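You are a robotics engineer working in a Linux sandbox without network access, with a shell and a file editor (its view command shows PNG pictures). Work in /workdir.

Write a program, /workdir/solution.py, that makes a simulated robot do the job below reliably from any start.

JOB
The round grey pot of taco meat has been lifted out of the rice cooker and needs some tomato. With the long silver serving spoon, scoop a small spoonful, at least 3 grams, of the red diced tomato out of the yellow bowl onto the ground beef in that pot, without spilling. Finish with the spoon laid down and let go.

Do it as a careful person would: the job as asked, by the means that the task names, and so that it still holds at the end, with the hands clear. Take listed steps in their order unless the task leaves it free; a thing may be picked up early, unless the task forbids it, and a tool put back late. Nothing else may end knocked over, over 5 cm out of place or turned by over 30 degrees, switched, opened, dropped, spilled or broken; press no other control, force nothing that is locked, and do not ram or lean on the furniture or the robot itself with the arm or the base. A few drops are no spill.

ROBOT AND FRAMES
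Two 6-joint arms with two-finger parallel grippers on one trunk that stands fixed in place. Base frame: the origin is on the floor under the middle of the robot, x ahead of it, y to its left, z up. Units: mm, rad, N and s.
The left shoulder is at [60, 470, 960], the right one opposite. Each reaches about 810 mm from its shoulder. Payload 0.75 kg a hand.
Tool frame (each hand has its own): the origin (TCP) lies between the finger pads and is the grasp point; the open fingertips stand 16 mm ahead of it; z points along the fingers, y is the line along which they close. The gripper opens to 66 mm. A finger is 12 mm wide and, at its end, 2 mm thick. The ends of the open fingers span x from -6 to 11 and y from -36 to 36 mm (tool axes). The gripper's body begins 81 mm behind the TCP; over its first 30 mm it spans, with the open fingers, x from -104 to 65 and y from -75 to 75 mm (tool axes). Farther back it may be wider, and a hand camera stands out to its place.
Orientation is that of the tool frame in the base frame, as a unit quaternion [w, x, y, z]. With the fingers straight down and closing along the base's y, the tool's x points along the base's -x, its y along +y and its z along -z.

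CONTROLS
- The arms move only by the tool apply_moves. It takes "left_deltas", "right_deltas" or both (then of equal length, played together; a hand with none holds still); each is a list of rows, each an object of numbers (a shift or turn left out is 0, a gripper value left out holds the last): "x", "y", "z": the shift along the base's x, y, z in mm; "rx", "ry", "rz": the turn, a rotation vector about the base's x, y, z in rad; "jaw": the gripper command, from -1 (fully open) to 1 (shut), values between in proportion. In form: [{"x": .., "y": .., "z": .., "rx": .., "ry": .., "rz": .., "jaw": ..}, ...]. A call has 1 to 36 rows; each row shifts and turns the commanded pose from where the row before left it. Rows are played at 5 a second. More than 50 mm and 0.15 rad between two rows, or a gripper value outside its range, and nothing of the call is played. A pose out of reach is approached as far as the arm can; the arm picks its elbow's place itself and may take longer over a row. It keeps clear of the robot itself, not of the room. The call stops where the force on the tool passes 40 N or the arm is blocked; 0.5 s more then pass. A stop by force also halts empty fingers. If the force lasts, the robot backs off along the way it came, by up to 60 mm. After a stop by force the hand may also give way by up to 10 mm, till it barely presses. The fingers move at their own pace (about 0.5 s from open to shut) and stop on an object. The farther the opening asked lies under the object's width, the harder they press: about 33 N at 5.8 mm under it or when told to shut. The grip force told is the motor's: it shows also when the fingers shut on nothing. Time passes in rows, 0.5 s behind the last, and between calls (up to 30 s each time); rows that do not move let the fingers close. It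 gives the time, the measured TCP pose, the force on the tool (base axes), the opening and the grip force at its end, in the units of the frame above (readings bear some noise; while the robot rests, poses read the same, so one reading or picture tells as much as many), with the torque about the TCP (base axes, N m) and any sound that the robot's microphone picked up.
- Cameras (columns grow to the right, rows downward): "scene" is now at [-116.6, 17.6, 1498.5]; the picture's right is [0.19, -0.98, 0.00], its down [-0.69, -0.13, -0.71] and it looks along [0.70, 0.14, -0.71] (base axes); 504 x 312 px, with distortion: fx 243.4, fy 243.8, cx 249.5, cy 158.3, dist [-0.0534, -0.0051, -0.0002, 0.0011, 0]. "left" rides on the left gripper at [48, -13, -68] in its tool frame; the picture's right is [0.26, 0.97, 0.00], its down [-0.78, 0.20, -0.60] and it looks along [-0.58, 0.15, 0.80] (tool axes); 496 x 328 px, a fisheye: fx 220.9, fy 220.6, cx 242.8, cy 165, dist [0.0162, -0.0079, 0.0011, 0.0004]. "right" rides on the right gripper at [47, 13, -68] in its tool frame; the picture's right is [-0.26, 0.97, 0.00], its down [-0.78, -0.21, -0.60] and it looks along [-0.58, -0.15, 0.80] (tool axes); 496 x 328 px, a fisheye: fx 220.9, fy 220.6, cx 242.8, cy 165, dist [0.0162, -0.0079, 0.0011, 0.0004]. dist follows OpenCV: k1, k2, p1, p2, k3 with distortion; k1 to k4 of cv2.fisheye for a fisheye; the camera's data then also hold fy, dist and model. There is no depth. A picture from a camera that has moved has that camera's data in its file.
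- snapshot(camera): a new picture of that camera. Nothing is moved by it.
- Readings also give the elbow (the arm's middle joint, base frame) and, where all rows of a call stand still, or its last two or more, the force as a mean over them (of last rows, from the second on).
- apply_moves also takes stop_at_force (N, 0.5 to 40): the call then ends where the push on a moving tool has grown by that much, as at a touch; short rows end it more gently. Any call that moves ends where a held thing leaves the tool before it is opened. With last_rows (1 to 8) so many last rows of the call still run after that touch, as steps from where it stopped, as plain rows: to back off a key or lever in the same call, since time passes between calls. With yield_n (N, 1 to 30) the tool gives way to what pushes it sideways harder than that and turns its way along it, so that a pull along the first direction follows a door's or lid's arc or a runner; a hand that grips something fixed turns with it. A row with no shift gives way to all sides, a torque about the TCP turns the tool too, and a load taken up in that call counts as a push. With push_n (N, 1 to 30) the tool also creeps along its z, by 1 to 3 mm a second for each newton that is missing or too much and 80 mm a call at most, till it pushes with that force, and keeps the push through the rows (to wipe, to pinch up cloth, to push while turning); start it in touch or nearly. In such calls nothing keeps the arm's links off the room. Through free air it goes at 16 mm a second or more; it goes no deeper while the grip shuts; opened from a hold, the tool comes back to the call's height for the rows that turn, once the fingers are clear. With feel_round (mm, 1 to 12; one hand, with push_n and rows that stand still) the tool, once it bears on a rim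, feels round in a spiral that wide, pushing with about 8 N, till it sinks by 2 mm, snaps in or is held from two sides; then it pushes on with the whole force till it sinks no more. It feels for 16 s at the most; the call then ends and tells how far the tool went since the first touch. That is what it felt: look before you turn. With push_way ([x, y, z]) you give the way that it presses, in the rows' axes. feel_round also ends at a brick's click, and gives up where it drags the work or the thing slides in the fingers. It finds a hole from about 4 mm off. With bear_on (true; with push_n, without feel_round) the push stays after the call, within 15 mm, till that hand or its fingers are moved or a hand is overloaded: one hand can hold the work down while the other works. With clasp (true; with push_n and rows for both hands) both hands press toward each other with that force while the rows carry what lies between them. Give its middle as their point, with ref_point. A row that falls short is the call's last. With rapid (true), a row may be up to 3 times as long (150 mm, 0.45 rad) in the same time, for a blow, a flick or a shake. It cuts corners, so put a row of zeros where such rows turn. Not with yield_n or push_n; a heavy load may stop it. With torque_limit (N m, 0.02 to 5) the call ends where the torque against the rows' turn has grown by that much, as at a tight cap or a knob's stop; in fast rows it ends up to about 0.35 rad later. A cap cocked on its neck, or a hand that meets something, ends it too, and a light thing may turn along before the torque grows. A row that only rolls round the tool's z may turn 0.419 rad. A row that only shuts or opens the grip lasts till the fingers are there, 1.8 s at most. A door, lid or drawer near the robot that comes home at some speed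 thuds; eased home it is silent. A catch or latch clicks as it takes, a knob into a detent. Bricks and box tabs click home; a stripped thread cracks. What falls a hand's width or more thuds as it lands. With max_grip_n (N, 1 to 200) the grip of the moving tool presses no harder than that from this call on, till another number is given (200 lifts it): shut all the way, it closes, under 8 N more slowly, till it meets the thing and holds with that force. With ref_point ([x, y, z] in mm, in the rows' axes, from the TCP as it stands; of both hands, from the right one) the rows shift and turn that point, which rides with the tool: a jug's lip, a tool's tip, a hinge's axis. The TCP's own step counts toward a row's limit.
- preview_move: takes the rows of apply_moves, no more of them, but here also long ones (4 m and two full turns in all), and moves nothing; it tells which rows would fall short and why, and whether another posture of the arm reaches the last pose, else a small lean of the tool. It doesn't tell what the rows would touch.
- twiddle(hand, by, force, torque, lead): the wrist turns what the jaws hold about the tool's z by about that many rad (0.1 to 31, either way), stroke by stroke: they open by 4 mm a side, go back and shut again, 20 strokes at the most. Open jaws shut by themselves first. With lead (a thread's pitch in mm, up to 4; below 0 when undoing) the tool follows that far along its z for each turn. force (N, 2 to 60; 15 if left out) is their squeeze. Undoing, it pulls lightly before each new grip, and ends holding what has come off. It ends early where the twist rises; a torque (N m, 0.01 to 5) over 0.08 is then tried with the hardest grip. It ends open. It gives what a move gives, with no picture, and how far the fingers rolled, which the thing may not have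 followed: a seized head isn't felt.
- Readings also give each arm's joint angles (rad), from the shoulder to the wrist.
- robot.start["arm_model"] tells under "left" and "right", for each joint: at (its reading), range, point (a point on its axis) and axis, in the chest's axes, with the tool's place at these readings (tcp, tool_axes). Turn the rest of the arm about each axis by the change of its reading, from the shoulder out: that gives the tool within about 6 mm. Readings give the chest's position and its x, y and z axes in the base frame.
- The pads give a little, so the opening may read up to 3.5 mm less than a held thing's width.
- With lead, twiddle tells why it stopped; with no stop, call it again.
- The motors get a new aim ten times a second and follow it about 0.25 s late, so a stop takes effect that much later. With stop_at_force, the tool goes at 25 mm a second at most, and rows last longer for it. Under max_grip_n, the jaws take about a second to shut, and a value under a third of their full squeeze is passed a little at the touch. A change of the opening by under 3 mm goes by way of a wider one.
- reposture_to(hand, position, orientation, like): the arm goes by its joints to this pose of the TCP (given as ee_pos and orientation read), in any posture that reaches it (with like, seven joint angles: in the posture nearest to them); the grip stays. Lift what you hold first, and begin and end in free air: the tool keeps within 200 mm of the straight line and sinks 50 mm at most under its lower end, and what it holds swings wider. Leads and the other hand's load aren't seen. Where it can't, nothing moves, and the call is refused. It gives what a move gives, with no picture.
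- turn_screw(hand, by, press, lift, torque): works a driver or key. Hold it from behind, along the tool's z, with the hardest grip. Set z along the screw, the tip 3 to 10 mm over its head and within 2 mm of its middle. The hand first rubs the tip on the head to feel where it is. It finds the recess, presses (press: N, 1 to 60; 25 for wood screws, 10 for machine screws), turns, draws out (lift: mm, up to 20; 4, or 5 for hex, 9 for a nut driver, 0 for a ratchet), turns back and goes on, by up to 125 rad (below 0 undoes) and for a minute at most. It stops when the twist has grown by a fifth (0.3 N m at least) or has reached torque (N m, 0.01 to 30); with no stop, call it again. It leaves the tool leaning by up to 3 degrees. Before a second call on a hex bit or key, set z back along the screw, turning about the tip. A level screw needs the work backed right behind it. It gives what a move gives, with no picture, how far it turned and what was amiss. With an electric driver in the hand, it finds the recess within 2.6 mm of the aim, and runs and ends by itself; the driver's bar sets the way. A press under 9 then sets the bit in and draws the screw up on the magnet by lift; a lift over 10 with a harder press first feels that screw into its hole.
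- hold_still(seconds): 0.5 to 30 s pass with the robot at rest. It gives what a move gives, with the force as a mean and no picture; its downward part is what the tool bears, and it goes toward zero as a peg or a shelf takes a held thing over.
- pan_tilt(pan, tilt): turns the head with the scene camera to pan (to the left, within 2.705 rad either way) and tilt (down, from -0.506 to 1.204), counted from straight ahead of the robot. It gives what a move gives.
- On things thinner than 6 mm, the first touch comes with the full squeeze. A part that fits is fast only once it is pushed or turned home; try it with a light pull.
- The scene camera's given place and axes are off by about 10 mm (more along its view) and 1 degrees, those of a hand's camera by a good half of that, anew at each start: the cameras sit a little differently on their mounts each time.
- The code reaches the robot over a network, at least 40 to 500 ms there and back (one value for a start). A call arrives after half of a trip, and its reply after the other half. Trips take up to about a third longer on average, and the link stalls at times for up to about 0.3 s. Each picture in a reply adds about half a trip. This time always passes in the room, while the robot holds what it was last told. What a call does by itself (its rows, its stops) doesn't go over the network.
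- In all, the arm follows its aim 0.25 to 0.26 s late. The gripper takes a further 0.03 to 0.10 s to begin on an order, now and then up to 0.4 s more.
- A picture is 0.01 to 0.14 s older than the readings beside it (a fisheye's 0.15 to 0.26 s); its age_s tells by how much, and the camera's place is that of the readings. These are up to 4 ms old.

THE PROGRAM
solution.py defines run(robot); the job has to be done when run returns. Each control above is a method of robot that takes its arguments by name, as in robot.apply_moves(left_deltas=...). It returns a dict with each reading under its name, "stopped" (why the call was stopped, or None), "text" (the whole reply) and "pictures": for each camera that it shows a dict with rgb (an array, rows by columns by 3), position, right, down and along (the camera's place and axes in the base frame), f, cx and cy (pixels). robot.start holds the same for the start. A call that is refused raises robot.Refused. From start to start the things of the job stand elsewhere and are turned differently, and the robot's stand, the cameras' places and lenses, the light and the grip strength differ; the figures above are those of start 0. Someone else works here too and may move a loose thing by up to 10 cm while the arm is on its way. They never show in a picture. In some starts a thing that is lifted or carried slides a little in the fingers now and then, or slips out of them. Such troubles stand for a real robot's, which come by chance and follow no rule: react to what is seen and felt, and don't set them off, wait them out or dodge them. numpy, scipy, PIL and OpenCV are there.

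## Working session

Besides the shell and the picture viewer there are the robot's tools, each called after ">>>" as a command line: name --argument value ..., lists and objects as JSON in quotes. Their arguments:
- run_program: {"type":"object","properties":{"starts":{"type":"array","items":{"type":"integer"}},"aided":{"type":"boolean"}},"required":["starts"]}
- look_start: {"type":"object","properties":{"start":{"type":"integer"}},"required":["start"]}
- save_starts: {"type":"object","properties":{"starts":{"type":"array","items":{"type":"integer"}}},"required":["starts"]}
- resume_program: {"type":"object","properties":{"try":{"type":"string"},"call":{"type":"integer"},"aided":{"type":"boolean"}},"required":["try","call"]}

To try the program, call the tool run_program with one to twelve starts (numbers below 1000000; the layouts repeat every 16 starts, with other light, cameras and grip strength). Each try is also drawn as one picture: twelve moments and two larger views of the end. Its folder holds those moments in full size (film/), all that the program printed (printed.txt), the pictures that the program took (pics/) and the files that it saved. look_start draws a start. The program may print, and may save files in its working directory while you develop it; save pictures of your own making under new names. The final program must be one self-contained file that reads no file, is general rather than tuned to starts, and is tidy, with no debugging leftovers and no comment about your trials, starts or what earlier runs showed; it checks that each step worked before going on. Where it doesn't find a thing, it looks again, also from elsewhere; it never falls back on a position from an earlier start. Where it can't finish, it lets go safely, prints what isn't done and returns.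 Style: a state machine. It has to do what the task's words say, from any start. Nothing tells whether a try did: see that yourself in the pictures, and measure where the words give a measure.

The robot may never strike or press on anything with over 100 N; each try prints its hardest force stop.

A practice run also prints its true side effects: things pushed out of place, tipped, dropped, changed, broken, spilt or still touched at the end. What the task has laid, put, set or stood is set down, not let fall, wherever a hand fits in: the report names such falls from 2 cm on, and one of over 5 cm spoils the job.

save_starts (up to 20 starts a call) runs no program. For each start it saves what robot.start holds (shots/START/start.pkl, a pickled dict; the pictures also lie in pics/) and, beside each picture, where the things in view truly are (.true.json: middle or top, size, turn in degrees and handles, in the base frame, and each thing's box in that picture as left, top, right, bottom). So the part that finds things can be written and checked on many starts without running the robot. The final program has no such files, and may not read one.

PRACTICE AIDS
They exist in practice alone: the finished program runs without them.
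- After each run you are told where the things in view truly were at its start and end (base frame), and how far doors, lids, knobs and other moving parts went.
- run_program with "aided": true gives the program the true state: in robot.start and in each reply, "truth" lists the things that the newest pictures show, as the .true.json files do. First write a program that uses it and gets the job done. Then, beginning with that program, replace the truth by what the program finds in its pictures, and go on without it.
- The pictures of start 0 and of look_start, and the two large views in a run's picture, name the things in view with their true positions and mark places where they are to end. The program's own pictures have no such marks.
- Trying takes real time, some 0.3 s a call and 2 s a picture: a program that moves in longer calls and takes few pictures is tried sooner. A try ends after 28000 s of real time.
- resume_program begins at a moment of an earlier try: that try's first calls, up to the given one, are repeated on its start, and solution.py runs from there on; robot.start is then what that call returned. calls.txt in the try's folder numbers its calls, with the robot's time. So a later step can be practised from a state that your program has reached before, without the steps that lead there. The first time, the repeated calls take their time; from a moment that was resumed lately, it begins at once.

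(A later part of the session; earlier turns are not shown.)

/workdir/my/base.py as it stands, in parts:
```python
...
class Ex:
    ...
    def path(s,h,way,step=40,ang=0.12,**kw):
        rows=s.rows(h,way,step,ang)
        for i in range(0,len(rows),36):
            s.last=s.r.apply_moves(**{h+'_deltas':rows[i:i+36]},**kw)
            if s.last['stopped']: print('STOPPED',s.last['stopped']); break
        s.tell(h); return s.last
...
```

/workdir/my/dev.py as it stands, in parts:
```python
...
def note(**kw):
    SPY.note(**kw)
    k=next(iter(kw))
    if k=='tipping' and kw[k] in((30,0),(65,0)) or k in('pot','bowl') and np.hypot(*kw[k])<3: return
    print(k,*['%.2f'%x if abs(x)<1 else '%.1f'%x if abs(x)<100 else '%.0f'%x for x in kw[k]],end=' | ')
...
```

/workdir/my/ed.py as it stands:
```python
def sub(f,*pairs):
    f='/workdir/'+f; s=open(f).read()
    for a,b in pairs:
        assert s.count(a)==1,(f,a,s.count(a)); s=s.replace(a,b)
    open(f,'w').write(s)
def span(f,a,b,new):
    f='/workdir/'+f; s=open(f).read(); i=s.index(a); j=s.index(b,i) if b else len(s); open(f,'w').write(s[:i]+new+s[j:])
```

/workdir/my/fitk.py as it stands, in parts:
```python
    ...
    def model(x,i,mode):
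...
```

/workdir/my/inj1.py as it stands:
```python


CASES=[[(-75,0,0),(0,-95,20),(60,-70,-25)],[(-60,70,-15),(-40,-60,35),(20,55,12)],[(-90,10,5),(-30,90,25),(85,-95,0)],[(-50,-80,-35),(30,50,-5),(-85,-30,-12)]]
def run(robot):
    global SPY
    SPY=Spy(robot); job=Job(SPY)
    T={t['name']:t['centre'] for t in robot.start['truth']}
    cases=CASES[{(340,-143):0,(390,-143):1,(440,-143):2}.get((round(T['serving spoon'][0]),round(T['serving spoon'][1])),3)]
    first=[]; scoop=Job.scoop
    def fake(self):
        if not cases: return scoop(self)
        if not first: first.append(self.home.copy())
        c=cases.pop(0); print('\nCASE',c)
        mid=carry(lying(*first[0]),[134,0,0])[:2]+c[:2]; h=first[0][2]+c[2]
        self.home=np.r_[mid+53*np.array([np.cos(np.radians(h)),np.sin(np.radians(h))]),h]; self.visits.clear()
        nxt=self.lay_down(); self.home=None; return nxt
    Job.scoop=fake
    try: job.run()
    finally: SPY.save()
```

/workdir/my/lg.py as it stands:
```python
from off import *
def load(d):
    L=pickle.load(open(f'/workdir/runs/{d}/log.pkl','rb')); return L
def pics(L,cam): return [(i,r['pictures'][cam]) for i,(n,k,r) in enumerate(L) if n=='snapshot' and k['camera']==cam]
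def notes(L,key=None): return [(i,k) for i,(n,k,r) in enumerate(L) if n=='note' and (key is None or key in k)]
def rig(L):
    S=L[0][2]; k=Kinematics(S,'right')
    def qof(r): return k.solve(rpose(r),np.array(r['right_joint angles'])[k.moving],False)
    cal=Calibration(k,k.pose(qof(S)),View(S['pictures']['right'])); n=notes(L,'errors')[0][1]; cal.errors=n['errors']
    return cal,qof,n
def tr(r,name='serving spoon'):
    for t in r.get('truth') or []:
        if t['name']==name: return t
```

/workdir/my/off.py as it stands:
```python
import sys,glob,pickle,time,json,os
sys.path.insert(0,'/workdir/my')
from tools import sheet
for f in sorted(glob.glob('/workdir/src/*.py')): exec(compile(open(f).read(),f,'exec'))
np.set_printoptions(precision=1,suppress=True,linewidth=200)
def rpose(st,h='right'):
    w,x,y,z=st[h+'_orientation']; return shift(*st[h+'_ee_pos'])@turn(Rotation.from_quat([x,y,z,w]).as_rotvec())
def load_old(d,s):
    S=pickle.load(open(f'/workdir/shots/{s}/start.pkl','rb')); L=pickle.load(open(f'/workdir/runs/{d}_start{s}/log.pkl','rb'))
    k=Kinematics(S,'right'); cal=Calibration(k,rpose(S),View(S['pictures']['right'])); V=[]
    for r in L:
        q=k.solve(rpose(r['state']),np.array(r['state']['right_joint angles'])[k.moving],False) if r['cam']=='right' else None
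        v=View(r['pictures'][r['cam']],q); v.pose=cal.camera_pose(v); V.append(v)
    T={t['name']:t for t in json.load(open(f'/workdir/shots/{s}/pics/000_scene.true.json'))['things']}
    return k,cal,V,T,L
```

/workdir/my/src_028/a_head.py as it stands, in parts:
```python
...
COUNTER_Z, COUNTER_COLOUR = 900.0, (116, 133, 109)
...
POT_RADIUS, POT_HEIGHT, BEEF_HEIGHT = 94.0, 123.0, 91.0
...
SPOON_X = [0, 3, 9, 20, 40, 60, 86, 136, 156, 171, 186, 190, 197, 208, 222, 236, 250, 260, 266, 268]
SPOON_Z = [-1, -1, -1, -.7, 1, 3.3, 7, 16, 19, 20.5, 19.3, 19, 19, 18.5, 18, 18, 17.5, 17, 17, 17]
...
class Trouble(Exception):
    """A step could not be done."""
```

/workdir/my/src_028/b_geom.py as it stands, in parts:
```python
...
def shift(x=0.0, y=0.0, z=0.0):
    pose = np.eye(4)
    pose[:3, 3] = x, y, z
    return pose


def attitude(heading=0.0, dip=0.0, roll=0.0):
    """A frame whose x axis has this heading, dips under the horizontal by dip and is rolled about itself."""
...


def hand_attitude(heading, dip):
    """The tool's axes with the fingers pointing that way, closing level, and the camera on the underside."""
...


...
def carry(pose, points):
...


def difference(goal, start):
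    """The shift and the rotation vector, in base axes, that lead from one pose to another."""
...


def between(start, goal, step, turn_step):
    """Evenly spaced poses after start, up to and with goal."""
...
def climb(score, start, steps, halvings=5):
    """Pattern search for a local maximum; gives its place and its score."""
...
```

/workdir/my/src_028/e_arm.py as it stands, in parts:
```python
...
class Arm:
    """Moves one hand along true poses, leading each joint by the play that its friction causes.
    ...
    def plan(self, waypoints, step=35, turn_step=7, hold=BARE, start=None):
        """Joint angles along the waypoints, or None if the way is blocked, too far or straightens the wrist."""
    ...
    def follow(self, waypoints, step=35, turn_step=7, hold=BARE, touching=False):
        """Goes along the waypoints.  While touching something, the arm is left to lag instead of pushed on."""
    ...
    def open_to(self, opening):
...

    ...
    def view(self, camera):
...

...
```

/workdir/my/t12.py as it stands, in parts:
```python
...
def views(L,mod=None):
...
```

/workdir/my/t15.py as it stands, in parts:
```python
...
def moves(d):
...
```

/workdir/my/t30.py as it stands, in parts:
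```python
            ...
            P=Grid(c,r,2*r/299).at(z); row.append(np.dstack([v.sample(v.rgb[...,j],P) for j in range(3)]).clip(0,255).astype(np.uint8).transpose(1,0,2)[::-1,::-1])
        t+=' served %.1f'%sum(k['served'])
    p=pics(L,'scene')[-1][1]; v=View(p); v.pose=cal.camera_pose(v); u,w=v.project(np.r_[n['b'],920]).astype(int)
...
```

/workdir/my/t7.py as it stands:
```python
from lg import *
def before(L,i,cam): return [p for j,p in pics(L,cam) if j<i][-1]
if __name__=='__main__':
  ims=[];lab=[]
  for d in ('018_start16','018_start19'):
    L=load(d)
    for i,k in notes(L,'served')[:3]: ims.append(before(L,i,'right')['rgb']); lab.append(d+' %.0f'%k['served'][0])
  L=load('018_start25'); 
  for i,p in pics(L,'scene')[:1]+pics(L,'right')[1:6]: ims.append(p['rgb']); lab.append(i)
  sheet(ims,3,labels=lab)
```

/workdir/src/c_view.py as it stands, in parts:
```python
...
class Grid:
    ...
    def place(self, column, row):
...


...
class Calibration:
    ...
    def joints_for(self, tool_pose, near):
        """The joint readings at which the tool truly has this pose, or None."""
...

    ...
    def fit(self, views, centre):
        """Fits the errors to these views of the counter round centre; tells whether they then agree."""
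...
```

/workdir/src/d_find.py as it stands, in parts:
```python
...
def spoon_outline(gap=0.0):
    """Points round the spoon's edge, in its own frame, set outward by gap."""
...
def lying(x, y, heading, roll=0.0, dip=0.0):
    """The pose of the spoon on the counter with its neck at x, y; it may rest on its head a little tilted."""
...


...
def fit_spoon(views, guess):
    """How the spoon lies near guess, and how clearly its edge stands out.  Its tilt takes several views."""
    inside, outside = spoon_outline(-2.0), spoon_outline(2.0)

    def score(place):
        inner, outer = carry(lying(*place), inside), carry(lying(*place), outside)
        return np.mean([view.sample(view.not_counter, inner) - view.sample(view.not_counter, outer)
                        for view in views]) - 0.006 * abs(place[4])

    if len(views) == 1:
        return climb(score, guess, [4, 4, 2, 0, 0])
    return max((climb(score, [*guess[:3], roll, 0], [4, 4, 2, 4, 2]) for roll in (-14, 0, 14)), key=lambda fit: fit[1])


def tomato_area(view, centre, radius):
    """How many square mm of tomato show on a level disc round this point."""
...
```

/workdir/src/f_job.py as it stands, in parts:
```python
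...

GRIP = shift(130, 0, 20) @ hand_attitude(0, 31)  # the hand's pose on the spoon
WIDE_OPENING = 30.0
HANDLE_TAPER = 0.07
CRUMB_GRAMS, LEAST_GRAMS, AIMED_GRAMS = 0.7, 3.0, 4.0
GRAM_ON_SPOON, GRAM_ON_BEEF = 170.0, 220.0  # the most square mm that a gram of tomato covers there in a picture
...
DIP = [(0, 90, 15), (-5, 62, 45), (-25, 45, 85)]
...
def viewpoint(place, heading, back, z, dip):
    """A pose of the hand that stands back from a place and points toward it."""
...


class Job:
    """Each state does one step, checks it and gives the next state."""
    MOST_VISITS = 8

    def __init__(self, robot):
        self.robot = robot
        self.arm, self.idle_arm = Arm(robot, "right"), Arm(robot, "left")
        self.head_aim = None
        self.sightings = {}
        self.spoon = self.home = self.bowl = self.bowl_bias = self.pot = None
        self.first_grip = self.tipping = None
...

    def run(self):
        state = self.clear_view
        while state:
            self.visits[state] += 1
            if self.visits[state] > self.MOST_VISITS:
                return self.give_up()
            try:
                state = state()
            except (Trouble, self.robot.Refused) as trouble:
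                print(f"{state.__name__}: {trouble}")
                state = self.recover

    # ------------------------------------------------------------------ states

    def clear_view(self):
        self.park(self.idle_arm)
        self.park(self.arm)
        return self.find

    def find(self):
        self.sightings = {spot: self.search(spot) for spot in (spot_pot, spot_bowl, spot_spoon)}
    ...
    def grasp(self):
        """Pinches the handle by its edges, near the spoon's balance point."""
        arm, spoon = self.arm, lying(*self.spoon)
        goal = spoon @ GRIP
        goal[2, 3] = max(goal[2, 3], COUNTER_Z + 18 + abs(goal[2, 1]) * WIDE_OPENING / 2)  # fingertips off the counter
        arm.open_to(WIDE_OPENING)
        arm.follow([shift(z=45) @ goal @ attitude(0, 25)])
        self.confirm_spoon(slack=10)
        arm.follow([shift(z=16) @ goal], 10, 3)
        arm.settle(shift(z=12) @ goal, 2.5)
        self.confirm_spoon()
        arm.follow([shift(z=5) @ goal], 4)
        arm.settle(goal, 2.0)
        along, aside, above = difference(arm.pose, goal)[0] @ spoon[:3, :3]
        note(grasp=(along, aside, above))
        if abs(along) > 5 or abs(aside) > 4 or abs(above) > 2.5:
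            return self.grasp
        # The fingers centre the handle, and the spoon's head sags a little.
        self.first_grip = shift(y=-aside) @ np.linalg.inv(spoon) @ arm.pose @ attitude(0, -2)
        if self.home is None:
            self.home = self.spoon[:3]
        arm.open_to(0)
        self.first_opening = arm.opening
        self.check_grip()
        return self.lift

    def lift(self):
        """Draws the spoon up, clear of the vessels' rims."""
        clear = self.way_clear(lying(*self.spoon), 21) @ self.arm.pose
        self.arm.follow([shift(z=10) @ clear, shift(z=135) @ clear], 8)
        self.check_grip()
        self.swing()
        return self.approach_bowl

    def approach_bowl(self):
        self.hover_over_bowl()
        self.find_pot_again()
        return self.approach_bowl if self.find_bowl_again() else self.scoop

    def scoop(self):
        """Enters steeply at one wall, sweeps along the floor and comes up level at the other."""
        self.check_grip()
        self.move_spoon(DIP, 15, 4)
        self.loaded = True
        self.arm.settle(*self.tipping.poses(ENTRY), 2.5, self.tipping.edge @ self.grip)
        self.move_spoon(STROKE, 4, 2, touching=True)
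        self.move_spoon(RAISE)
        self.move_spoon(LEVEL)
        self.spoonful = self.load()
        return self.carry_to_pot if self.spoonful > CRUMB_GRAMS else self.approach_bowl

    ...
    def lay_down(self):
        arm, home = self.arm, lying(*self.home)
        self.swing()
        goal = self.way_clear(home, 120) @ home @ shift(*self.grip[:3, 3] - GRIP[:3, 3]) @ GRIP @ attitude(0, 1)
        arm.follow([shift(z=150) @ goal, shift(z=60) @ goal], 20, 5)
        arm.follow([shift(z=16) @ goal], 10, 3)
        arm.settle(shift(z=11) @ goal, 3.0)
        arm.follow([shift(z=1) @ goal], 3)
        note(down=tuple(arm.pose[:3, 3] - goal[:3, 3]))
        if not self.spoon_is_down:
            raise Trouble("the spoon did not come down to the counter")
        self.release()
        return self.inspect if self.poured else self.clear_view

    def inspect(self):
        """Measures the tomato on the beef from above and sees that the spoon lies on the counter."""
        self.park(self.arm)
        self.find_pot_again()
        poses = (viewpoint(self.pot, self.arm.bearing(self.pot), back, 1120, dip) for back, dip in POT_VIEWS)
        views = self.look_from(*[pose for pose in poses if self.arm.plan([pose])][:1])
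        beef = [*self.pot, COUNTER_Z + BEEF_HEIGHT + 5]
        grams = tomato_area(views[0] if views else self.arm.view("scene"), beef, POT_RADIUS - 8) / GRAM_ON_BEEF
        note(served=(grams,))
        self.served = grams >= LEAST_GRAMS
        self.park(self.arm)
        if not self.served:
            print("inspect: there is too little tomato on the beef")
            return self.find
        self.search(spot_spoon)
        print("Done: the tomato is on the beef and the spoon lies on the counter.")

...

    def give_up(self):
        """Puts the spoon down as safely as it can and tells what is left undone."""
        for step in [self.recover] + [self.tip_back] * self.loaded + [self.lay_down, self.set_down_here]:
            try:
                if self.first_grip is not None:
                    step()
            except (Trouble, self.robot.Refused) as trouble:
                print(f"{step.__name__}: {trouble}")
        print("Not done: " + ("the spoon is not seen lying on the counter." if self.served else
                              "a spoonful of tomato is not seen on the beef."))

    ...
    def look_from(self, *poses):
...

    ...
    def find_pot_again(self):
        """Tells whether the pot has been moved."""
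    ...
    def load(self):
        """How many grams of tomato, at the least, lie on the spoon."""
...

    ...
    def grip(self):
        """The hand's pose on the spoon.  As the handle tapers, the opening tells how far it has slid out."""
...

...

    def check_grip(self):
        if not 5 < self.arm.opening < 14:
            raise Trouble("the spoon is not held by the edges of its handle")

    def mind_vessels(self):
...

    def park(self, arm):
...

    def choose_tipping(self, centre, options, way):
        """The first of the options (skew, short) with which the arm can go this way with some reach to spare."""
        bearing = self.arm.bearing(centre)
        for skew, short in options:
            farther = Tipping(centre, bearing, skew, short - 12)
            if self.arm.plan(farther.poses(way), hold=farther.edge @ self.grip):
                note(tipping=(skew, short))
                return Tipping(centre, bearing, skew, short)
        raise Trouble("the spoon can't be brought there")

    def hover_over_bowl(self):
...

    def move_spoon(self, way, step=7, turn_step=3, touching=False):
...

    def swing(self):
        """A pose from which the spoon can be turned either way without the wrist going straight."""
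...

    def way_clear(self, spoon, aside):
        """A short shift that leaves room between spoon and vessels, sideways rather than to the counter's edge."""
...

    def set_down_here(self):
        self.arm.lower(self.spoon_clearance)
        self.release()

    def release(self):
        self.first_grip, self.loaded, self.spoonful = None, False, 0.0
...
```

>>> run_program --starts '[17,18,21,22]' --aided true

```text
start 17: the program ran to its end; ended at 421 s after 249 calls; force stops 0; side effects: none; picture: runs/029_start17/film.png
truly, at the start (base frame, mm): serving spoon middle [340.0, -143.0, 910.0], turned 0.0 degrees; tomato bowl middle [520.0, -180.0, 926.0], turned -90.0 degrees; inner pot middle [501.0, 8.0, 962.0], turned -89.0 degrees; small bowl middle [570.0, 445.0, 920.0], turned -90.0 degrees; taco shell middle [602.0, 573.0, 932.0], turned 4.0 degrees; taco shell middle [602.0, 645.0, 932.0], turned 1.0 degrees; taco platter middle [602.0, 645.0, 907.0], turned -89.0 degrees; taco shell middle [602.0, 717.0, 932.0], turned -2.0 degrees; utensil drawer middle [446.0, 406.0, 742.0], slid to 0.0 (shut 0.0, open 340.0); measuring jug middle [772.0, 491.0, 973.0], turned 110.0 degrees; cook button middle [710.0, -121.0, 963.0], slid to -0.0 (shut 0.0, open 2.0); linen drawer middle [446.0, -16.0, 742.0], slid to 0.0 (shut 0.0, open 340.0); lid release button middle [685.0, 30.0, 1028.0], slid to -0.0 (shut 0.0, open 4.0); potato wedge bag middle [708.0, 221.0, 920.0]; cheese bowl middle [760.0, 640.0, 926.0], turned -90.0 degrees
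truly, at the end (base frame, mm): serving spoon middle [399.0, -285.0, 911.0], turned 14.0 degrees; tomato bowl middle [520.0, -180.0, 926.0], turned -90.0 degrees; inner pot middle [501.0, 8.0, 962.0], turned -89.0 degrees; black air fryer plug middle [540.0, -638.0, 1062.0], turned 180.0 degrees; small bowl middle [570.0, 445.0, 920.0], turned -90.0 degrees; taco shell middle [602.0, 573.0, 932.0], turned 4.0 degrees; cooking spoon middle [655.0, -365.0, 915.0], turned 68.0 degrees; utensil drawer middle [446.0, 406.0, 742.0], slid to 0.0 (shut 0.0, open 340.0); taco shell middle [602.0, 645.0, 932.0], turned 1.0 degrees; packet drawer middle [446.0, -439.0, 742.0], slid to 0.0 (shut 0.0, open 340.0)
truly, parts that move: utensil drawer slides from 0 (shut) to 340 (open) mm: 0 at the start, 0 to 0 on the way, 0 at the end; cook button slides from 0 (shut) to 2 (open) mm: -0 at the start, -0 to -0 on the way, -0 at the end; linen drawer slides from 0 (shut) to 340 (open) mm: 0 at the start, 0 to 0 on the way, 0 at the end; lid release button slides from 0 (shut) to 4 (open) mm: -0 at the start, -0 to -0 on the way, -0 at the end; packet drawer slides from 0 (shut) to 340 (open) mm: 0 at the start, 0 to 0 on the way, 0 at the end; warm button slides from 0 (shut) to 2 (open) mm: -0 at the start, -0 to -0 on the way, -0 at the end; rice cooker lid turns from 0 (shut) to 91 (open) degrees: 91 at the start, 91 to 91 on the way, 91 at the end; black air fryer heat dial turns from 0 (shut) to 240 (open) degrees: 0 at the start, 0 to 0 on the way, 0 at the end
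survey 0.44 0.49 -2.2 0.50 2.2 0.00 | confirm -2.2 0.91 0.40 | confirm 23.5 -0.41 0.26 | grasp -0.74 1.2 0.34 | 
CASE (-75, 0, 0)
down 0.78 -0.12 2.4 | survey 0.31 0.25 -1.8 -0.25 3.8 -7.2 | confirm -2.0 -0.20 0.35 | confirm 12.7 -1.5 0.23 | grasp -0.09 -0.68 0.08 | 
CASE (0, -95, 20)
down -1.0 0.58 1.8 | survey 0.32 0.39 -2.0 0.00 -1.2 -0.75 | confirm -2.9 0.76 0.37 | confirm -1.4 0.36 0.30 | grasp 0.37 -1.1 0.27 | 
CASE (60, -70, -25)
down 0.46 0.78 2.6 | survey 0.27 0.38 -1.8 0.75 2.5 0.50 | confirm 11.6 15.3 0.03 | grasp: the spoon has been moved
survey 0.36 0.48 -2.0 0.50 -9.5 0.38 | confirm -2.5 -0.67 0.41 | confirm -1.2 -0.86 0.28 | grasp -0.50 0.55 0.87 | load 10.0 | load 0.00 | lay_down: the right arm stopped: stopped in row 8 (right hand): the held thing left the tool; the commanded pose is now the measured one
served 8.1 | Done: the tomato is on the beef and the spoon lies on the counter.

start 18: the program ran to its end; ended at 166 s after 111 calls; force stops 0; side effects: none; picture: runs/029_start18/film.png
truly, at the start (base frame, mm): serving spoon middle [390.0, -143.0, 910.0], turned 0.0 degrees; tomato bowl middle [570.0, -180.0, 926.0], turned -90.0 degrees; inner pot middle [545.0, 43.0, 962.0], turned 5.0 degrees; linen drawer middle [496.0, -16.0, 742.0], slid to 0.0 (shut 0.0, open 340.0)
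truly, at the end (base frame, mm): serving spoon middle [462.0, -245.0, 942.0], turned 29.0 degrees; tomato bowl middle [570.0, -180.0, 926.0], turned -90.0 degrees; inner pot middle [545.0, 43.0, 962.0], turned 5.0 degrees; cooking spoon middle [705.0, -365.0, 915.0], turned 68.0 degrees; cook button middle [760.0, -121.0, 963.0], slid to -0.0 (shut 0.0, open 2.0); packet drawer middle [496.0, -439.0, 742.0], slid to 0.0 (shut 0.0, open 340.0); linen drawer middle [496.0, -16.0, 742.0], slid to 0.0 (shut 0.0, open 340.0); lid release button middle [735.0, 30.0, 1028.0], slid to -0.0 (shut 0.0, open 4.0); small bowl middle [620.0, 445.0, 920.0], turned -90.0 degrees; black air fryer plug middle [590.0, -638.0, 1062.0], turned 180.0 degrees; rice cooker middle [830.0, -36.0, 982.0], turned -125.0 degrees
truly, parts that move: linen drawer slides from 0 (shut) to 340 (open) mm: 0 at the start, 0 to 0 on the way, 0 at the end; packet drawer slides from 0 (shut) to 340 (open) mm: 0 at the start, 0 to 0 on the way, 0 at the end; lid release button slides from 0 (shut) to 4 (open) mm: -0 at the start, -0 to -0 on the way, -0 at the end; cook button slides from 0 (shut) to 2 (open) mm: -0 at the start, -0 to -0 on the way, -0 at the end; warm button slides from 0 (shut) to 2 (open) mm: -0 at the start, -0 to -0 on the way, -0 at the end; black air fryer heat dial turns from 0 (shut) to 240 (open) degrees: 0 at the start, 0 to 0 on the way, 0 at the end; rice cooker lid turns from 0 (shut) to 91 (open) degrees: 91 at the start, 91 to 91 on the way, 91 at the end
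survey 0.46 0.45 -2.0 -0.25 2.8 -0.25 | confirm -1.00 -0.24 0.41 | confirm -9.8 -0.16 0.29 | grasp -0.86 1.0 -0.63 | 
CASE (-60, 70, -15)
down -1.5 0.11 3.3 | survey 0.49 0.30 -0.50 -0.75 15.8 -4.6 | confirm -2.6 1.3 0.36 | confirm 0.18 0.17 0.33 | grasp 0.40 -1.2 -0.43 | 
CASE (-40, -60, 35)
fake: the right arm has no way there
lay_down: the right arm has no way there
lay_down: the right arm has no way there
lay_down: the right arm has no way there
lay_down: the right arm has no way there
lay_down: the right arm has no way there
lay_down: the right arm has no way there
lay_down: the right arm has no way there
lay_down: the right arm has no way there
lay_down: the right arm has no way there
Not done: a spoonful of tomato is not seen on the beef.

start 21: the program ran to its end; ended at 427 s after 282 calls; force stops 0; side effects: none; picture: runs/029_start21/film.png
truly, at the start (base frame, mm): serving spoon middle [440.0, -143.0, 910.0], turned 0.0 degrees; tomato bowl middle [620.0, -180.0, 926.0], turned -90.0 degrees; inner pot middle [612.0, 15.0, 962.0], turned 178.0 degrees
truly, at the end (base frame, mm): serving spoon middle [341.0, -136.0, 893.0], turned 1.0 degrees; tomato bowl middle [620.0, -180.0, 926.0], turned -90.0 degrees; inner pot middle [612.0, 15.0, 962.0], turned 178.0 degrees; linen drawer middle [546.0, -16.0, 742.0], slid to 0.0 (shut 0.0, open 340.0); small bowl middle [670.0, 445.0, 920.0], turned -90.0 degrees
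truly, parts that move: linen drawer slides from 0 (shut) to 340 (open) mm: 0 at the start, 0 to 0 on the way, 0 at the end; packet drawer slides from 0 (shut) to 340 (open) mm: 0 at the start, 0 to 0 on the way, 0 at the end; lid release button slides from 0 (shut) to 4 (open) mm: -0 at the start, -0 to -0 on the way, -0 at the end; rice cooker lid turns from 0 (shut) to 91 (open) degrees: 91 at the start, 91 to 91 on the way, 91 at the end; cook button slides from 0 (shut) to 2 (open) mm: -0 at the start, -0 to -0 on the way, -0 at the end; warm button slides from 0 (shut) to 2 (open) mm: -0 at the start, -0 to -0 on the way, -0 at the end; black air fryer heat dial turns from 0 (shut) to 240 (open) degrees: 0 at the start, 0 to 0 on the way, 0 at the end
survey 0.50 0.45 -3.2 0.00 2.2 -0.12 | confirm 0.00 0.62 0.40 | confirm 0.25 -0.13 0.31 | grasp -0.38 -1.2 -0.38 | 
CASE (-90, 10, 5)
down -0.08 -1.7 2.8 | survey 0.37 0.11 -2.5 0.00 -9.5 0.00 | survey: spoon or bowl is not where it was first seen
survey 0.37 0.12 -3.5 -0.50 3.5 0.00 | survey: spoon or bowl is not where it was first seen
survey 0.38 0.10 -2.5 0.25 13.5 0.00 | survey: spoon or bowl is not where it was first seen
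survey 0.38 0.11 -2.8 0.00 13.0 0.00 | survey: spoon or bowl is not where it was first seen
survey 0.36 0.12 -2.8 0.00 9.0 0.00 | survey: spoon or bowl is not where it was first seen
survey 0.37 0.12 -2.5 -0.25 15.0 0.00 | survey: spoon or bowl is not where it was first seen
survey 0.36 0.11 -3.2 0.25 7.2 0.00 | survey: spoon or bowl is not where it was first seen
survey 0.38 0.12 -2.5 -0.25 -4.0 0.00 | survey: spoon or bowl is not where it was first seen
Not done: a spoonful of tomato is not seen on the beef.

start 22: the program ran to its end; ended at 641 s after 382 calls; force stops 0; side effects: none; picture: runs/029_start22/film.png
truly, at the start (base frame, mm): serving spoon middle [390.0, -193.0, 910.0], turned 0.0 degrees; tomato bowl middle [570.0, -230.0, 926.0], turned -90.0 degrees; inner pot middle [550.0, -30.0, 962.0], turned 172.0 degrees
truly, at the end (base frame, mm): serving spoon middle [289.0, -216.0, 892.0], turned -6.0 degrees; tomato bowl middle [570.0, -230.0, 926.0], turned -90.0 degrees; inner pot middle [550.0, -30.0, 962.0], turned 172.0 degrees; small bowl middle [620.0, 395.0, 920.0], turned -90.0 degrees; linen drawer middle [496.0, -66.0, 742.0], slid to 0.0 (shut 0.0, open 340.0); taco shell middle [652.0, 523.0, 932.0], turned 4.0 degrees
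truly, parts that move: packet drawer slides from 0 (shut) to 340 (open) mm: 0 at the start, 0 to 0 on the way, 0 at the end; linen drawer slides from 0 (shut) to 340 (open) mm: 0 at the start, 0 to 0 on the way, 0 at the end; lid release button slides from 0 (shut) to 4 (open) mm: -0 at the start, -0 to -0 on the way, -0 at the end; cook button slides from 0 (shut) to 2 (open) mm: -0 at the start, -0 to -0 on the way, -0 at the end; warm button slides from 0 (shut) to 2 (open) mm: -0 at the start, -0 to -0 on the way, -0 at the end; black air fryer heat dial turns from 0 (shut) to 240 (open) degrees: 0 at the start, 0 to 0 on the way, 0 at the end; rice cooker lid turns from 0 (shut) to 91 (open) degrees: 91 at the start, 91 to 91 on the way, 91 at the end; utensil drawer slides from 0 (shut) to 340 (open) mm: 0 at the start, 0 to 0 on the way, 0 at the end
survey 0.39 0.42 -2.8 1.5 1.8 -0.25 | confirm -2.0 0.29 0.46 | confirm 11.0 -2.2 0.28 | grasp 0.97 0.05 0.44 | 
CASE (-50, -80, -35)
down 1.3 1.1 1.5 | survey 0.39 0.23 -2.0 1.8 0.50 -0.88 | confirm -1.1 -0.37 0.39 | confirm 6.3 -3.8 0.25 | grasp 0.13 0.41 1.2 | 
CASE (30, 50, -5)
down -0.88 1.3 1.5 | survey 0.38 0.40 -2.2 1.2 6.8 -0.50 | confirm -1.3 0.17 0.46 | confirm -3.0 -0.93 0.23 | grasp -1.00 1.0 -0.02 | 
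CASE (-85, -30, -12)
down -0.64 2.3 2.7 | survey 0.33 0.11 -2.5 0.50 20.8 0.00 | survey: spoon or bowl is not where it was first seen
survey 0.34 0.11 -2.5 1.0 -5.0 0.00 | survey: spoon or bowl is not where it was first seen
survey 0.34 0.10 -2.8 1.0 6.8 0.00 | survey: spoon or bowl is not where it was first seen
survey 0.32 0.10 -2.8 0.75 4.2 0.00 | survey: spoon or bowl is not where it was first seen
survey 0.33 0.11 -2.8 0.00 2.2 0.00 | survey: spoon or bowl is not where it was first seen
survey 0.34 0.11 -2.0 0.25 20.0 0.00 | survey: spoon or bowl is not where it was first seen
survey 0.33 0.11 -2.2 1.2 19.5 0.00 | survey: spoon or bowl is not where it was first seen
survey 0.33 0.11 -2.5 1.2 20.5 0.00 | survey: spoon or bowl is not where it was first seen
Not done: a spoonful of tomato is not seen on the beef.
```

```bash
cd /workdir/my; python t15.py 029_start17 | cut -c1-700; python - <<'E'
from t15 import *
for d in ('021_start19','029_start18','029_start21','029_start22'): print(d); moves(d)
L=load('029_start17')
for i,(n,k,r) in enumerate(L):
    if r.get('stopped'):
        for j in range(i-4,i+3):
            x=L[j][2]
            if 'right_ee_pos' in x: print(j,L[j][0],len(L[j][1].get('right_deltas',[])),x['time_s'],x['right_ee_pos'],x['right_opening'],tr(x) and (tr(x)['centre'],tr(x)['yaw'],tr(x)['tilt']))
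E
```

```text
029_start17 
42:53s z20 th0 p-0 x135 z10 o8.7 | 46:64s z165 th1 p2 x126 z9 o8.7 | 51:68s z217 th15 p5 x130 z9 o8.5 | 52:72s z83 th0 p8 x128 z8 o8.4 | 54:75s z32 th1 p5 x128 z8 o8.4 | 55:76s z23 th1 p-1 x129 z6 o8.4 | 
99:134s z18 th-7 p-2 x134 z-1 o8.5 | 101:142s z208 th15 p8 x128 z-1 o8.5 | 109:152s z95 th1 p12 x130 z-1 o8.4 | 110:154s z47 th1 p9 x130 z-1 o8.4 | 111:155s z43 th1 p7 x130 z-1 o8.4 | 112:157s z33 th1 p-1 x131 z-2 o8.5 | 
156:213s z19 th-1 p1 x131 z10 o8.7 | 157:218s z155 th-1 p4 x129 z10 o8.5 | 169:236s z23 th1 p1 x132 z10 o8.5 | 

248:340s z21 th0 p1 x136 z9 o8.8 | 249:344s z155 th1 p4 x135 z9 o8.8 | 250:348s z210 th15 p8 x128 z8 o8.8 | 257:358s z168 th61 p10 x117 z-1 o8.1 | 258:360s z141 th59 p3 x117 z-3 o8.1 | 259:368s z71 th20 p-1 x117 z3 o8.1 | 261:373s z103 th-5 p5 x116 z6 o7.9 | 273:398s z199 th27 p8 x116 z-4 o7.9 | 274:402s z190 th1 p5 x113 z5 o7.6 | 277:405s z219 th14 p8 x112 z4 o7.5 | 
57 apply_moves 78.2 serving spoon [ 259. -142.  909.    1.] [ 255. -142.  898.    0.] [260.8, -131.2, 926.5]
197 hold_still 271.9 serving spoon [ 397. -235.  911.  -24.] [ 392. -302.  911.  -36.] [369.3, -225.0, 986.8]
021_start19
166 hold_still 226.9 serving spoon [ 340. -119.  910.    0.] [ 367. -107.  911.    1.] [308.9, -118.8, 987.5]
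193 apply_moves 266.8 serving spoon [ 367. -113.  920.    9.] [ 363. -110.  911.    8.] [333.6, -102.8, 922.4]
263 apply_moves 362.1 serving spoon [ 342. -114.  919.    9.] [ 335. -117.  910.   20.] [332.7, -105.4, 922.8]
029_start18
57 apply_moves 73.9 serving spoon [327. -73. 914. -15.] [323. -73. 903. -14.] [325.1, -62.5, 928.5]
125 apply_moves 163.8 serving spoon [ 461. -245.  952.   28.] [ 462. -245.  942.   29.] [459.6, -238.2, 967.4]
029_start21
57 apply_moves 78.9 serving spoon [ 350. -135.  913.    5.] [ 341. -136.  893.    1.] [347.5, -145.6, 915.0]
029_start22
59 apply_moves 89.4 serving spoon [ 341. -270.  911.  -35.] [ 338. -271.  906.  -35.] [338.8, -263.9, 921.3]
173 apply_moves 262.6 serving spoon [ 301. -219.  913.  -12.] [ 289. -216.  892.   -6.] [298.6, -212.5, 922.2]
274 apply_moves 19 402.2 [469.5, -93.2, 1087.9] 7.6 ([468.0, -110.0, 1075.0], 68.0, 6)
277 apply_moves 8 404.9 [455.0, -217.0, 1121.5] 7.5 ([439.0, -230.0, 1108.0], 32.0, 22)
278 apply_moves 19 407.2 [433.9, -252.8, 1107.6] 0.0 ([399.0, -285.0, 911.0], 14.0, 16)
279 hold_still 0 408.4 [433.9, -252.4, 1107.8] 0.0 ([399.0, -285.0, 911.0], 14.0, 17)
280 apply_moves 3 410.0 [434.1, -252.2, 1110.0] 30.0 ([399.0, -285.0, 911.0], 14.0, 17)
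```

View /workdir/runs/029_start21/film.png

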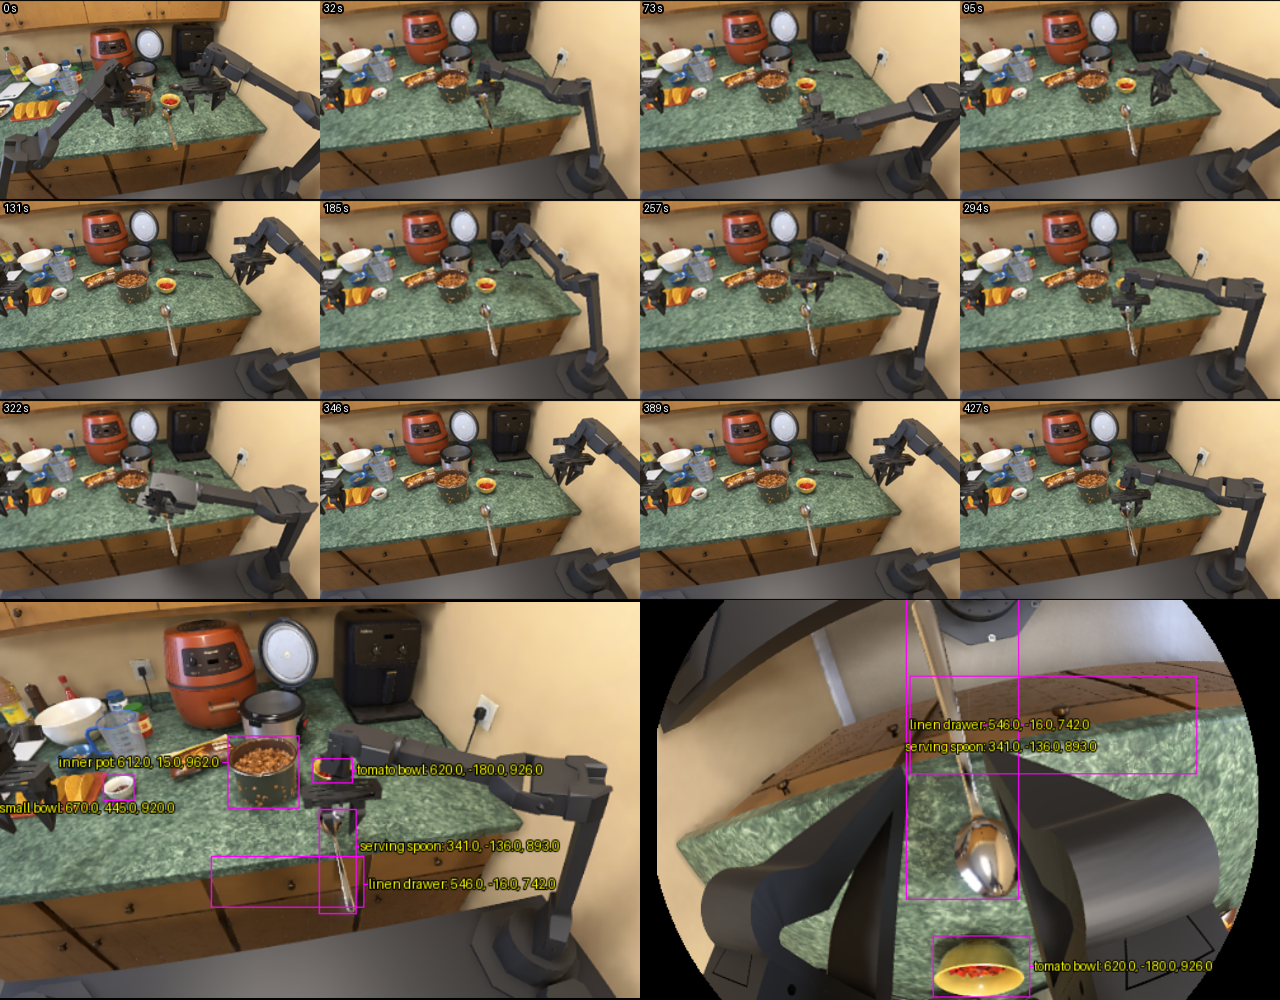

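```bash
cd /workdir/my && cat > k7.py <<'E'
from t7 import *
import off
from multiprocessing import Pool
off.note=lambda **k:None
S0=pickle.load(open('/workdir/shots/0/start.pkl','rb'))
class Rb: start=S0
def fake_follow(self,waypoints,step=35,turn_step=7,hold=np.eye(4),touching=False):
    p=self.plan(waypoints,max(step,15),max(turn_step,5),hold)
    if p is None: raise Trouble('no way')
    self.q=self.goal_q=p[-1]
Arm.follow=fake_follow
def fake_open(self,o): self.opening=max(o,8.8)
Arm.open_to=fake_open; Arm.look=lambda s:1; Arm.rest=lambda s:None
Job.confirm_spoon=lambda s,**k:None; Job.find_pot_again=Job.find_bowl_again=lambda s:False; Job.load=lambda s:9*s.loaded
LAY=[((340,-143),(520,-180),(506,8)),((390,-143),(570,-180),(555,45)),((440,-143),(620,-180),(605,25)),((390,-193),(570,-230),(555,-30)),((440,-193),(620,-230),(607,20))]
def one(seed,H=20):
    rs=np.random.RandomState(seed); s,b,p=map(np.array,LAY[seed%5]); J=Job(Rb); J.bowl,J.pot=b*1.,p*1.; J.mind_vessels()
    J.arm.model.errors[:6]=rs.randn(6)*[1,.3,.3,2.5,.7,1.5]
    while 1:
        a=rs.uniform(0,6.28); r=rs.uniform(30,100); h=rs.uniform(-H,H); m=s+r*np.array([np.cos(a),np.sin(a)])
        J.spoon=np.r_[m+53*np.array([np.cos(np.radians(h)),np.sin(np.radians(h))]),h,rs.choice([0,0,15,-15]),0]
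        o=carry(lying(*J.spoon),spoon_outline())[:,:2]
        if np.linalg.norm(o-b,axis=1).min()>55 and np.linalg.norm(o-p,axis=1).min()>96: break
    J.park(J.arm); J.look_from(viewpoint(m,h,30,1070,100),viewpoint(m,h,35,990,98)); st=J.grasp; seq=[]
    try:
        while st.__name__ not in('inspect','clear_view') and len(seq)<20: seq.append(st.__name__); st=st()
    except Trouble as t: return st.__name__,str(t),s,m-s,round(h),J.spoon[3]
    return 'ok' if st.__name__=='inspect' else 'regrasp',
if __name__=='__main__':
    with Pool(4) as P: R=P.map(one,range(300))
    print(Counter(r[0] for r in R)); [print(*r) for r in [r for r in R if len(r)>1][:30]]
E
time python k7.py
```

```text
Counter({'ok': 296, 'grasp': 4})
grasp no way [ 440 -193] [-17.5 -74.2] 8 15.0
grasp no way [ 440 -193] [-23.5 -72.8] 7 15.0
grasp no way [ 440 -143] [ -2.  -45.2] 15 15.0
grasp no way [ 440 -193] [ 7.8 32.2] 17 15.0
real	1m14.990s
user	2m23.772s
sys	0m3.654s
```

```bash
cd /workdir && cat > my/e_tmp.py <<'E'
import sys; sys.path.insert(0,'/workdir/my')
from ed import *
sub('src/d_find.py',('''    return max((climb(score, [*guess[:3], roll, 0], [4, 4, 2, 4, 2]) for roll in (-14, 0, 14)), key=lambda fit: fit[1])
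''','''    tilts = [(0, 0), (-14, 0), (14, 0), (0, -7), (0, -13)]
    return max((climb(score, [*guess[:3], *tilt], [4, 4, 2, 4, 2]) for tilt in tilts), key=lambda fit: fit[1])
'''),('- 0.006 * abs(place[4])','- 0.006 * min(abs(place[4]), 3)'))
sub('src/f_job.py',
('GRIP = shift(130, 0, 20) @ hand_attitude(0, 31)','GRIP = shift(130, 0, 18.5) @ hand_attitude(0, 32)'),
('''        arm, spoon = self.arm, lying(*self.spoon)
        goal = spoon @ GRIP
        goal[2, 3] = max(goal[2, 3], COUNTER_Z + 18 + abs(goal[2, 1]) * WIDE_OPENING / 2)  # fingertips off the counter
        arm.open_to(WIDE_OPENING)
''','''        arm, spoon = self.arm, lying(*self.spoon)
        arm.open_to(WIDE_OPENING)
        goal = self.choose_grasp()
'''),
('''            self.home = self.spoon[:3]
''','''            self.home = self.spoon[:3] + [7 * max(0, -self.spoon[4]), 0, 0]  # farther in if it sags over the edge
'''),
('''        """Enters steeply at one wall, sweeps along the floor and comes up level at the other."""
        self.check_grip()
''','''        """Enters steeply at one wall, sweeps along the floor and comes up level at the other."""
'''),
('''        self.hover_over_bowl()
        self.find_pot_again()
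''','''        self.hover_over_bowl()
        self.check_grip()
        self.find_pot_again()
'''),
('''        self.move_spoon(DIP, 15, 4)
''','''        self.move_spoon(DIP, 15, 4)
        self.check_grip()
'''),
('''        self.first_opening = arm.opening
        self.check_grip()
''','''        self.first_opening = arm.opening
        self.check_pinch()
'''),
('''        self.check_grip()
        self.swing()
''','''        self.check_grip()
        self.swing()
        self.check_grip()
'''),
('''        arm, home = self.arm, lying(*self.home)
        self.swing()
        goal = self.way_clear(home, 120) @ home @ shift(*self.grip[:3, 3] - GRIP[:3, 3]) @ GRIP @ attitude(0, 1)
''','''        self.swing()
        arm, goal = self.arm, self.choose_rest()
'''),
('''        poses = (viewpoint(self.pot''','''        views = [self.arm.view("scene")]
        poses = (viewpoint(self.pot'''),
('views = self.look_from(*[pose','views += self.look_from(*[pose'),
('''tomato_area(views[0] if views else self.arm.view("scene"), beef, POT_RADIUS - 8) / GRAM_ON_BEEF
        note(served=(grams,))''','''max(tomato_area(view, beef, POT_RADIUS - 8) for view in views) / GRAM_ON_BEEF
        note(served=[tomato_area(view, beef, POT_RADIUS - 8) / GRAM_ON_BEEF for view in views])'''),
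('''    def check_grip(self):
        if not 5 < self.arm.opening < 14:
            raise Trouble("the spoon is not held by the edges of its handle")
''','''    def check_pinch(self):
        if not 5 < self.arm.opening < 14:
            raise Trouble("the spoon is not held by the edges of its handle")

    def check_grip(self):
        """Asks for a new grip, up to a few times, where the spoon has slid or had to be taken awkwardly."""
        self.check_pinch()
        way, spin = difference(self.grip, GRIP)
        if self.visits[self.lift] < 4 and (abs(way[0]) > 9 or way[2] > 5 or np.degrees(abs(spin[1])) > 7):
            raise Trouble("the spoon sits badly in the fingers")
'''),
('''    def choose_tipping(self''','''    def choose_grasp(self):
        """The hand's pose for taking the spoon; it is steeper than usual where the wrist needs that."""
        spoon = lying(*self.spoon)
        goal = spoon @ GRIP
        along = np.arange(80.0, 160)
        handle = carry(spoon, np.c_[along, 0 * along, np.interp(along, SPOON_X, SPOON_Z)])
        overhang = along[handle[:, 2] < COUNTER_Z + 1].max(initial=0)
        if overhang > GRIP[0, 3] - 8:  # the fingers only find room beyond the counter's edge
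            back = max(0, GRIP[0, 3] + 26 - overhang)
            goal = spoon @ shift(-back, 0, -back * HANDLE_SLOPE) @ GRIP
        else:
            goal[2, 3] = max(goal[2, 3], COUNTER_Z + 17.5 + abs(goal[2, 1]) * WIDE_OPENING / 2)
        for steeper in (0, 6, 12, 20):
            pose = shift(z=steeper / 8) @ goal @ attitude(0, steeper)
            if self.arm.plan([shift(z=45) @ pose @ attitude(0, 25), pose, shift(z=135) @ pose]):
                note(steeper=(steeper, overhang)) if steeper or overhang else None
                return pose
        raise Trouble("the spoon is out of reach")

    def choose_rest(self):
        """The hand's pose for laying the spoon down, close to where it lay."""
        for heading in (self.home[2], 0, -15, -30):
            spoon = lying(*self.home[:2], heading)
            goal = self.way_clear(spoon, 120) @ spoon @ self.grip @ attitude(0, 3)
            if self.arm.plan([shift(z=150) @ goal, goal, goal @ np.linalg.inv(self.grip) @ GRIP @ attitude(0, -5)]):
                return goal
        raise Trouble("no place for the spoon is within reach")

    def choose_tipping(self'''),
('HANDLE_TAPER = 0.07','HANDLE_SLOPE, HANDLE_TAPER = 0.18, 0.07'),
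('''    def set_down_here(self):
''','''    def set_down_here(self):
        clear = self.way_clear(self.arm.pose @ np.linalg.inv(self.grip), 120) @ self.arm.pose
        if self.arm.plan([clear]):
            self.arm.follow([clear], 10)
'''),
('MOST_VISITS = 8','MOST_VISITS = 10'))
span('src/f_job.py','    def give_up(self):','        print("Not done','''    def give_up(self):
        """Puts the spoon down as safely as it can, takes the hand away and tells what is left undone."""
        self.attempt(self.recover)
        if self.loaded:
            self.attempt(self.tip_back)
        for step in (self.lay_down, self.set_down_here):
            if self.holding:
                self.attempt(step)
        self.attempt(self.clear_view)
''')
span('src/f_job.py','    def run(self):','    # ------------------------------------------------------------------ states','''    def run(self):
        state = self.clear_view
        while state:
            self.visits[state] += 1
            state = self.attempt(state if self.visits[state] <= self.MOST_VISITS else self.give_up)

    def attempt(self, state):
        try:
            return state()
        except (Trouble, self.robot.Refused) as trouble:
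            print(f"{state.__name__}: {trouble}")
            return self.recover

''')
E
python my/e_tmp.py && ./mk.sh && cd my && sed -i "s/t+=' served %.1f'%sum(k\['served'\])/t+=' served %s'%np.round(k['served'],1)/" t30.py && python k7.py
```

```text
1020 solution.py
Counter({'ok': 295, 'grasp': 3, 'lift': 2})
grasp the spoon is out of reach [ 440 -193] [-17.5 -74.2] 8 15.0
grasp the spoon is out of reach [ 390 -143] [-16.8 -53.7] 16 15.0
grasp the spoon is out of reach [ 440 -193] [-23.5 -72.8] 7 15.0
lift the spoon sits badly in the fingers [ 440 -143] [ -2.  -45.2] 15 15.0
lift the spoon sits badly in the fingers [ 440 -193] [ 7.8 32.2] 17 15.0
```

```bash
cd /workdir/my && wc -l ../src/* | tail -7; python - <<'E'
from k7 import *
np.set_printoptions(precision=2)
J=Job(Rb); J.bowl,J.pot=np.array([620.,-230]),np.array([607.,20]); J.mind_vessels(); m=np.array([422,-267]); h=8; A=J.arm; A.opening=30
J.park(A); J.look_from(viewpoint(m,h,30,1070,100),viewpoint(m,h,35,990,98))
for roll in (15,8,0):
  J.spoon=np.r_[m+53*np.array([np.cos(np.radians(h)),np.sin(np.radians(h))]),h,roll,0]
  for st in (0,12,20,30):
    g=lying(*J.spoon)@GRIP@attitude(0,st); q=A.q; p=A.pose; out=[]
    for w in (shift(z=45)@g@attitude(0,25),g,shift(z=135)@g):
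        b=9
        for p in between(p,w,10,3):
            q2=A.model.joints_for(p,q)
            if q2 is None: b=-9; break
            q=q2; b=min(b,q[4])
        out.append((round(float(b),2),q[3:].round(1).tolist()))
    print(roll,st,out)
E
```

```text
   30 ../src/a_head.py
  124 ../src/b_geom.py
  161 ../src/c_view.py
  136 ../src/d_find.py
  117 ../src/e_arm.py
  427 ../src/f_job.py
  995 total
15 0 [(0.46, [0.0, 0.5, 0.4]), (0.16, [-2.4, 0.5, 2.9]), (0.31, [-1.0, 0.4, 1.5])]
15 12 [(0.74, [0.2, 0.7, 0.3]), (0.13, [-1.7, 0.2, 2.2]), (0.15, [-0.3, 0.5, 0.8])]
15 20 [(0.93, [0.2, 0.9, 0.2]), (0.18, [-0.3, 0.2, 0.7]), (0.22, [-0.1, 0.7, 0.5])]
15 30 [(1.15, [0.3, 1.1, 0.2]), (0.42, [0.1, 0.4, 0.3]), (0.46, [0.1, 0.9, 0.4])]
8 0 [(0.54, [-0.2, 0.5, 0.6]), (0.29, [-2.2, 0.5, 2.7]), (0.4, [-1.1, 0.5, 1.4])]
8 12 [(0.8, [-0.0, 0.8, 0.4]), (0.27, [-1.4, 0.3, 1.9]), (0.28, [-0.5, 0.6, 0.9])]
8 20 [(0.97, [0.1, 1.0, 0.3]), (0.3, [-0.6, 0.3, 1.1]), (0.33, [-0.3, 0.7, 0.6])]
8 30 [(1.19, [0.1, 1.2, 0.3]), (0.49, [-0.2, 0.5, 0.6]), (0.52, [-0.1, 0.9, 0.5])]
0 0 [(0.65, [-0.4, 0.6, 0.8]), (0.43, [-2.0, 0.6, 2.4]), (0.51, [-1.1, 0.6, 1.4])]
0 12 [(0.88, [-0.2, 0.9, 0.6]), (0.41, [-1.3, 0.4, 1.7]), (0.42, [-0.6, 0.7, 0.9])]
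0 20 [(1.04, [-0.1, 1.0, 0.5]), (0.44, [-0.8, 0.4, 1.2]), (0.47, [-0.4, 0.8, 0.7])]
0 30 [(1.25, [-0.0, 1.2, 0.4]), (0.6, [-0.4, 0.6, 0.8]), (0.63, [-0.3, 1.0, 0.6])]
```

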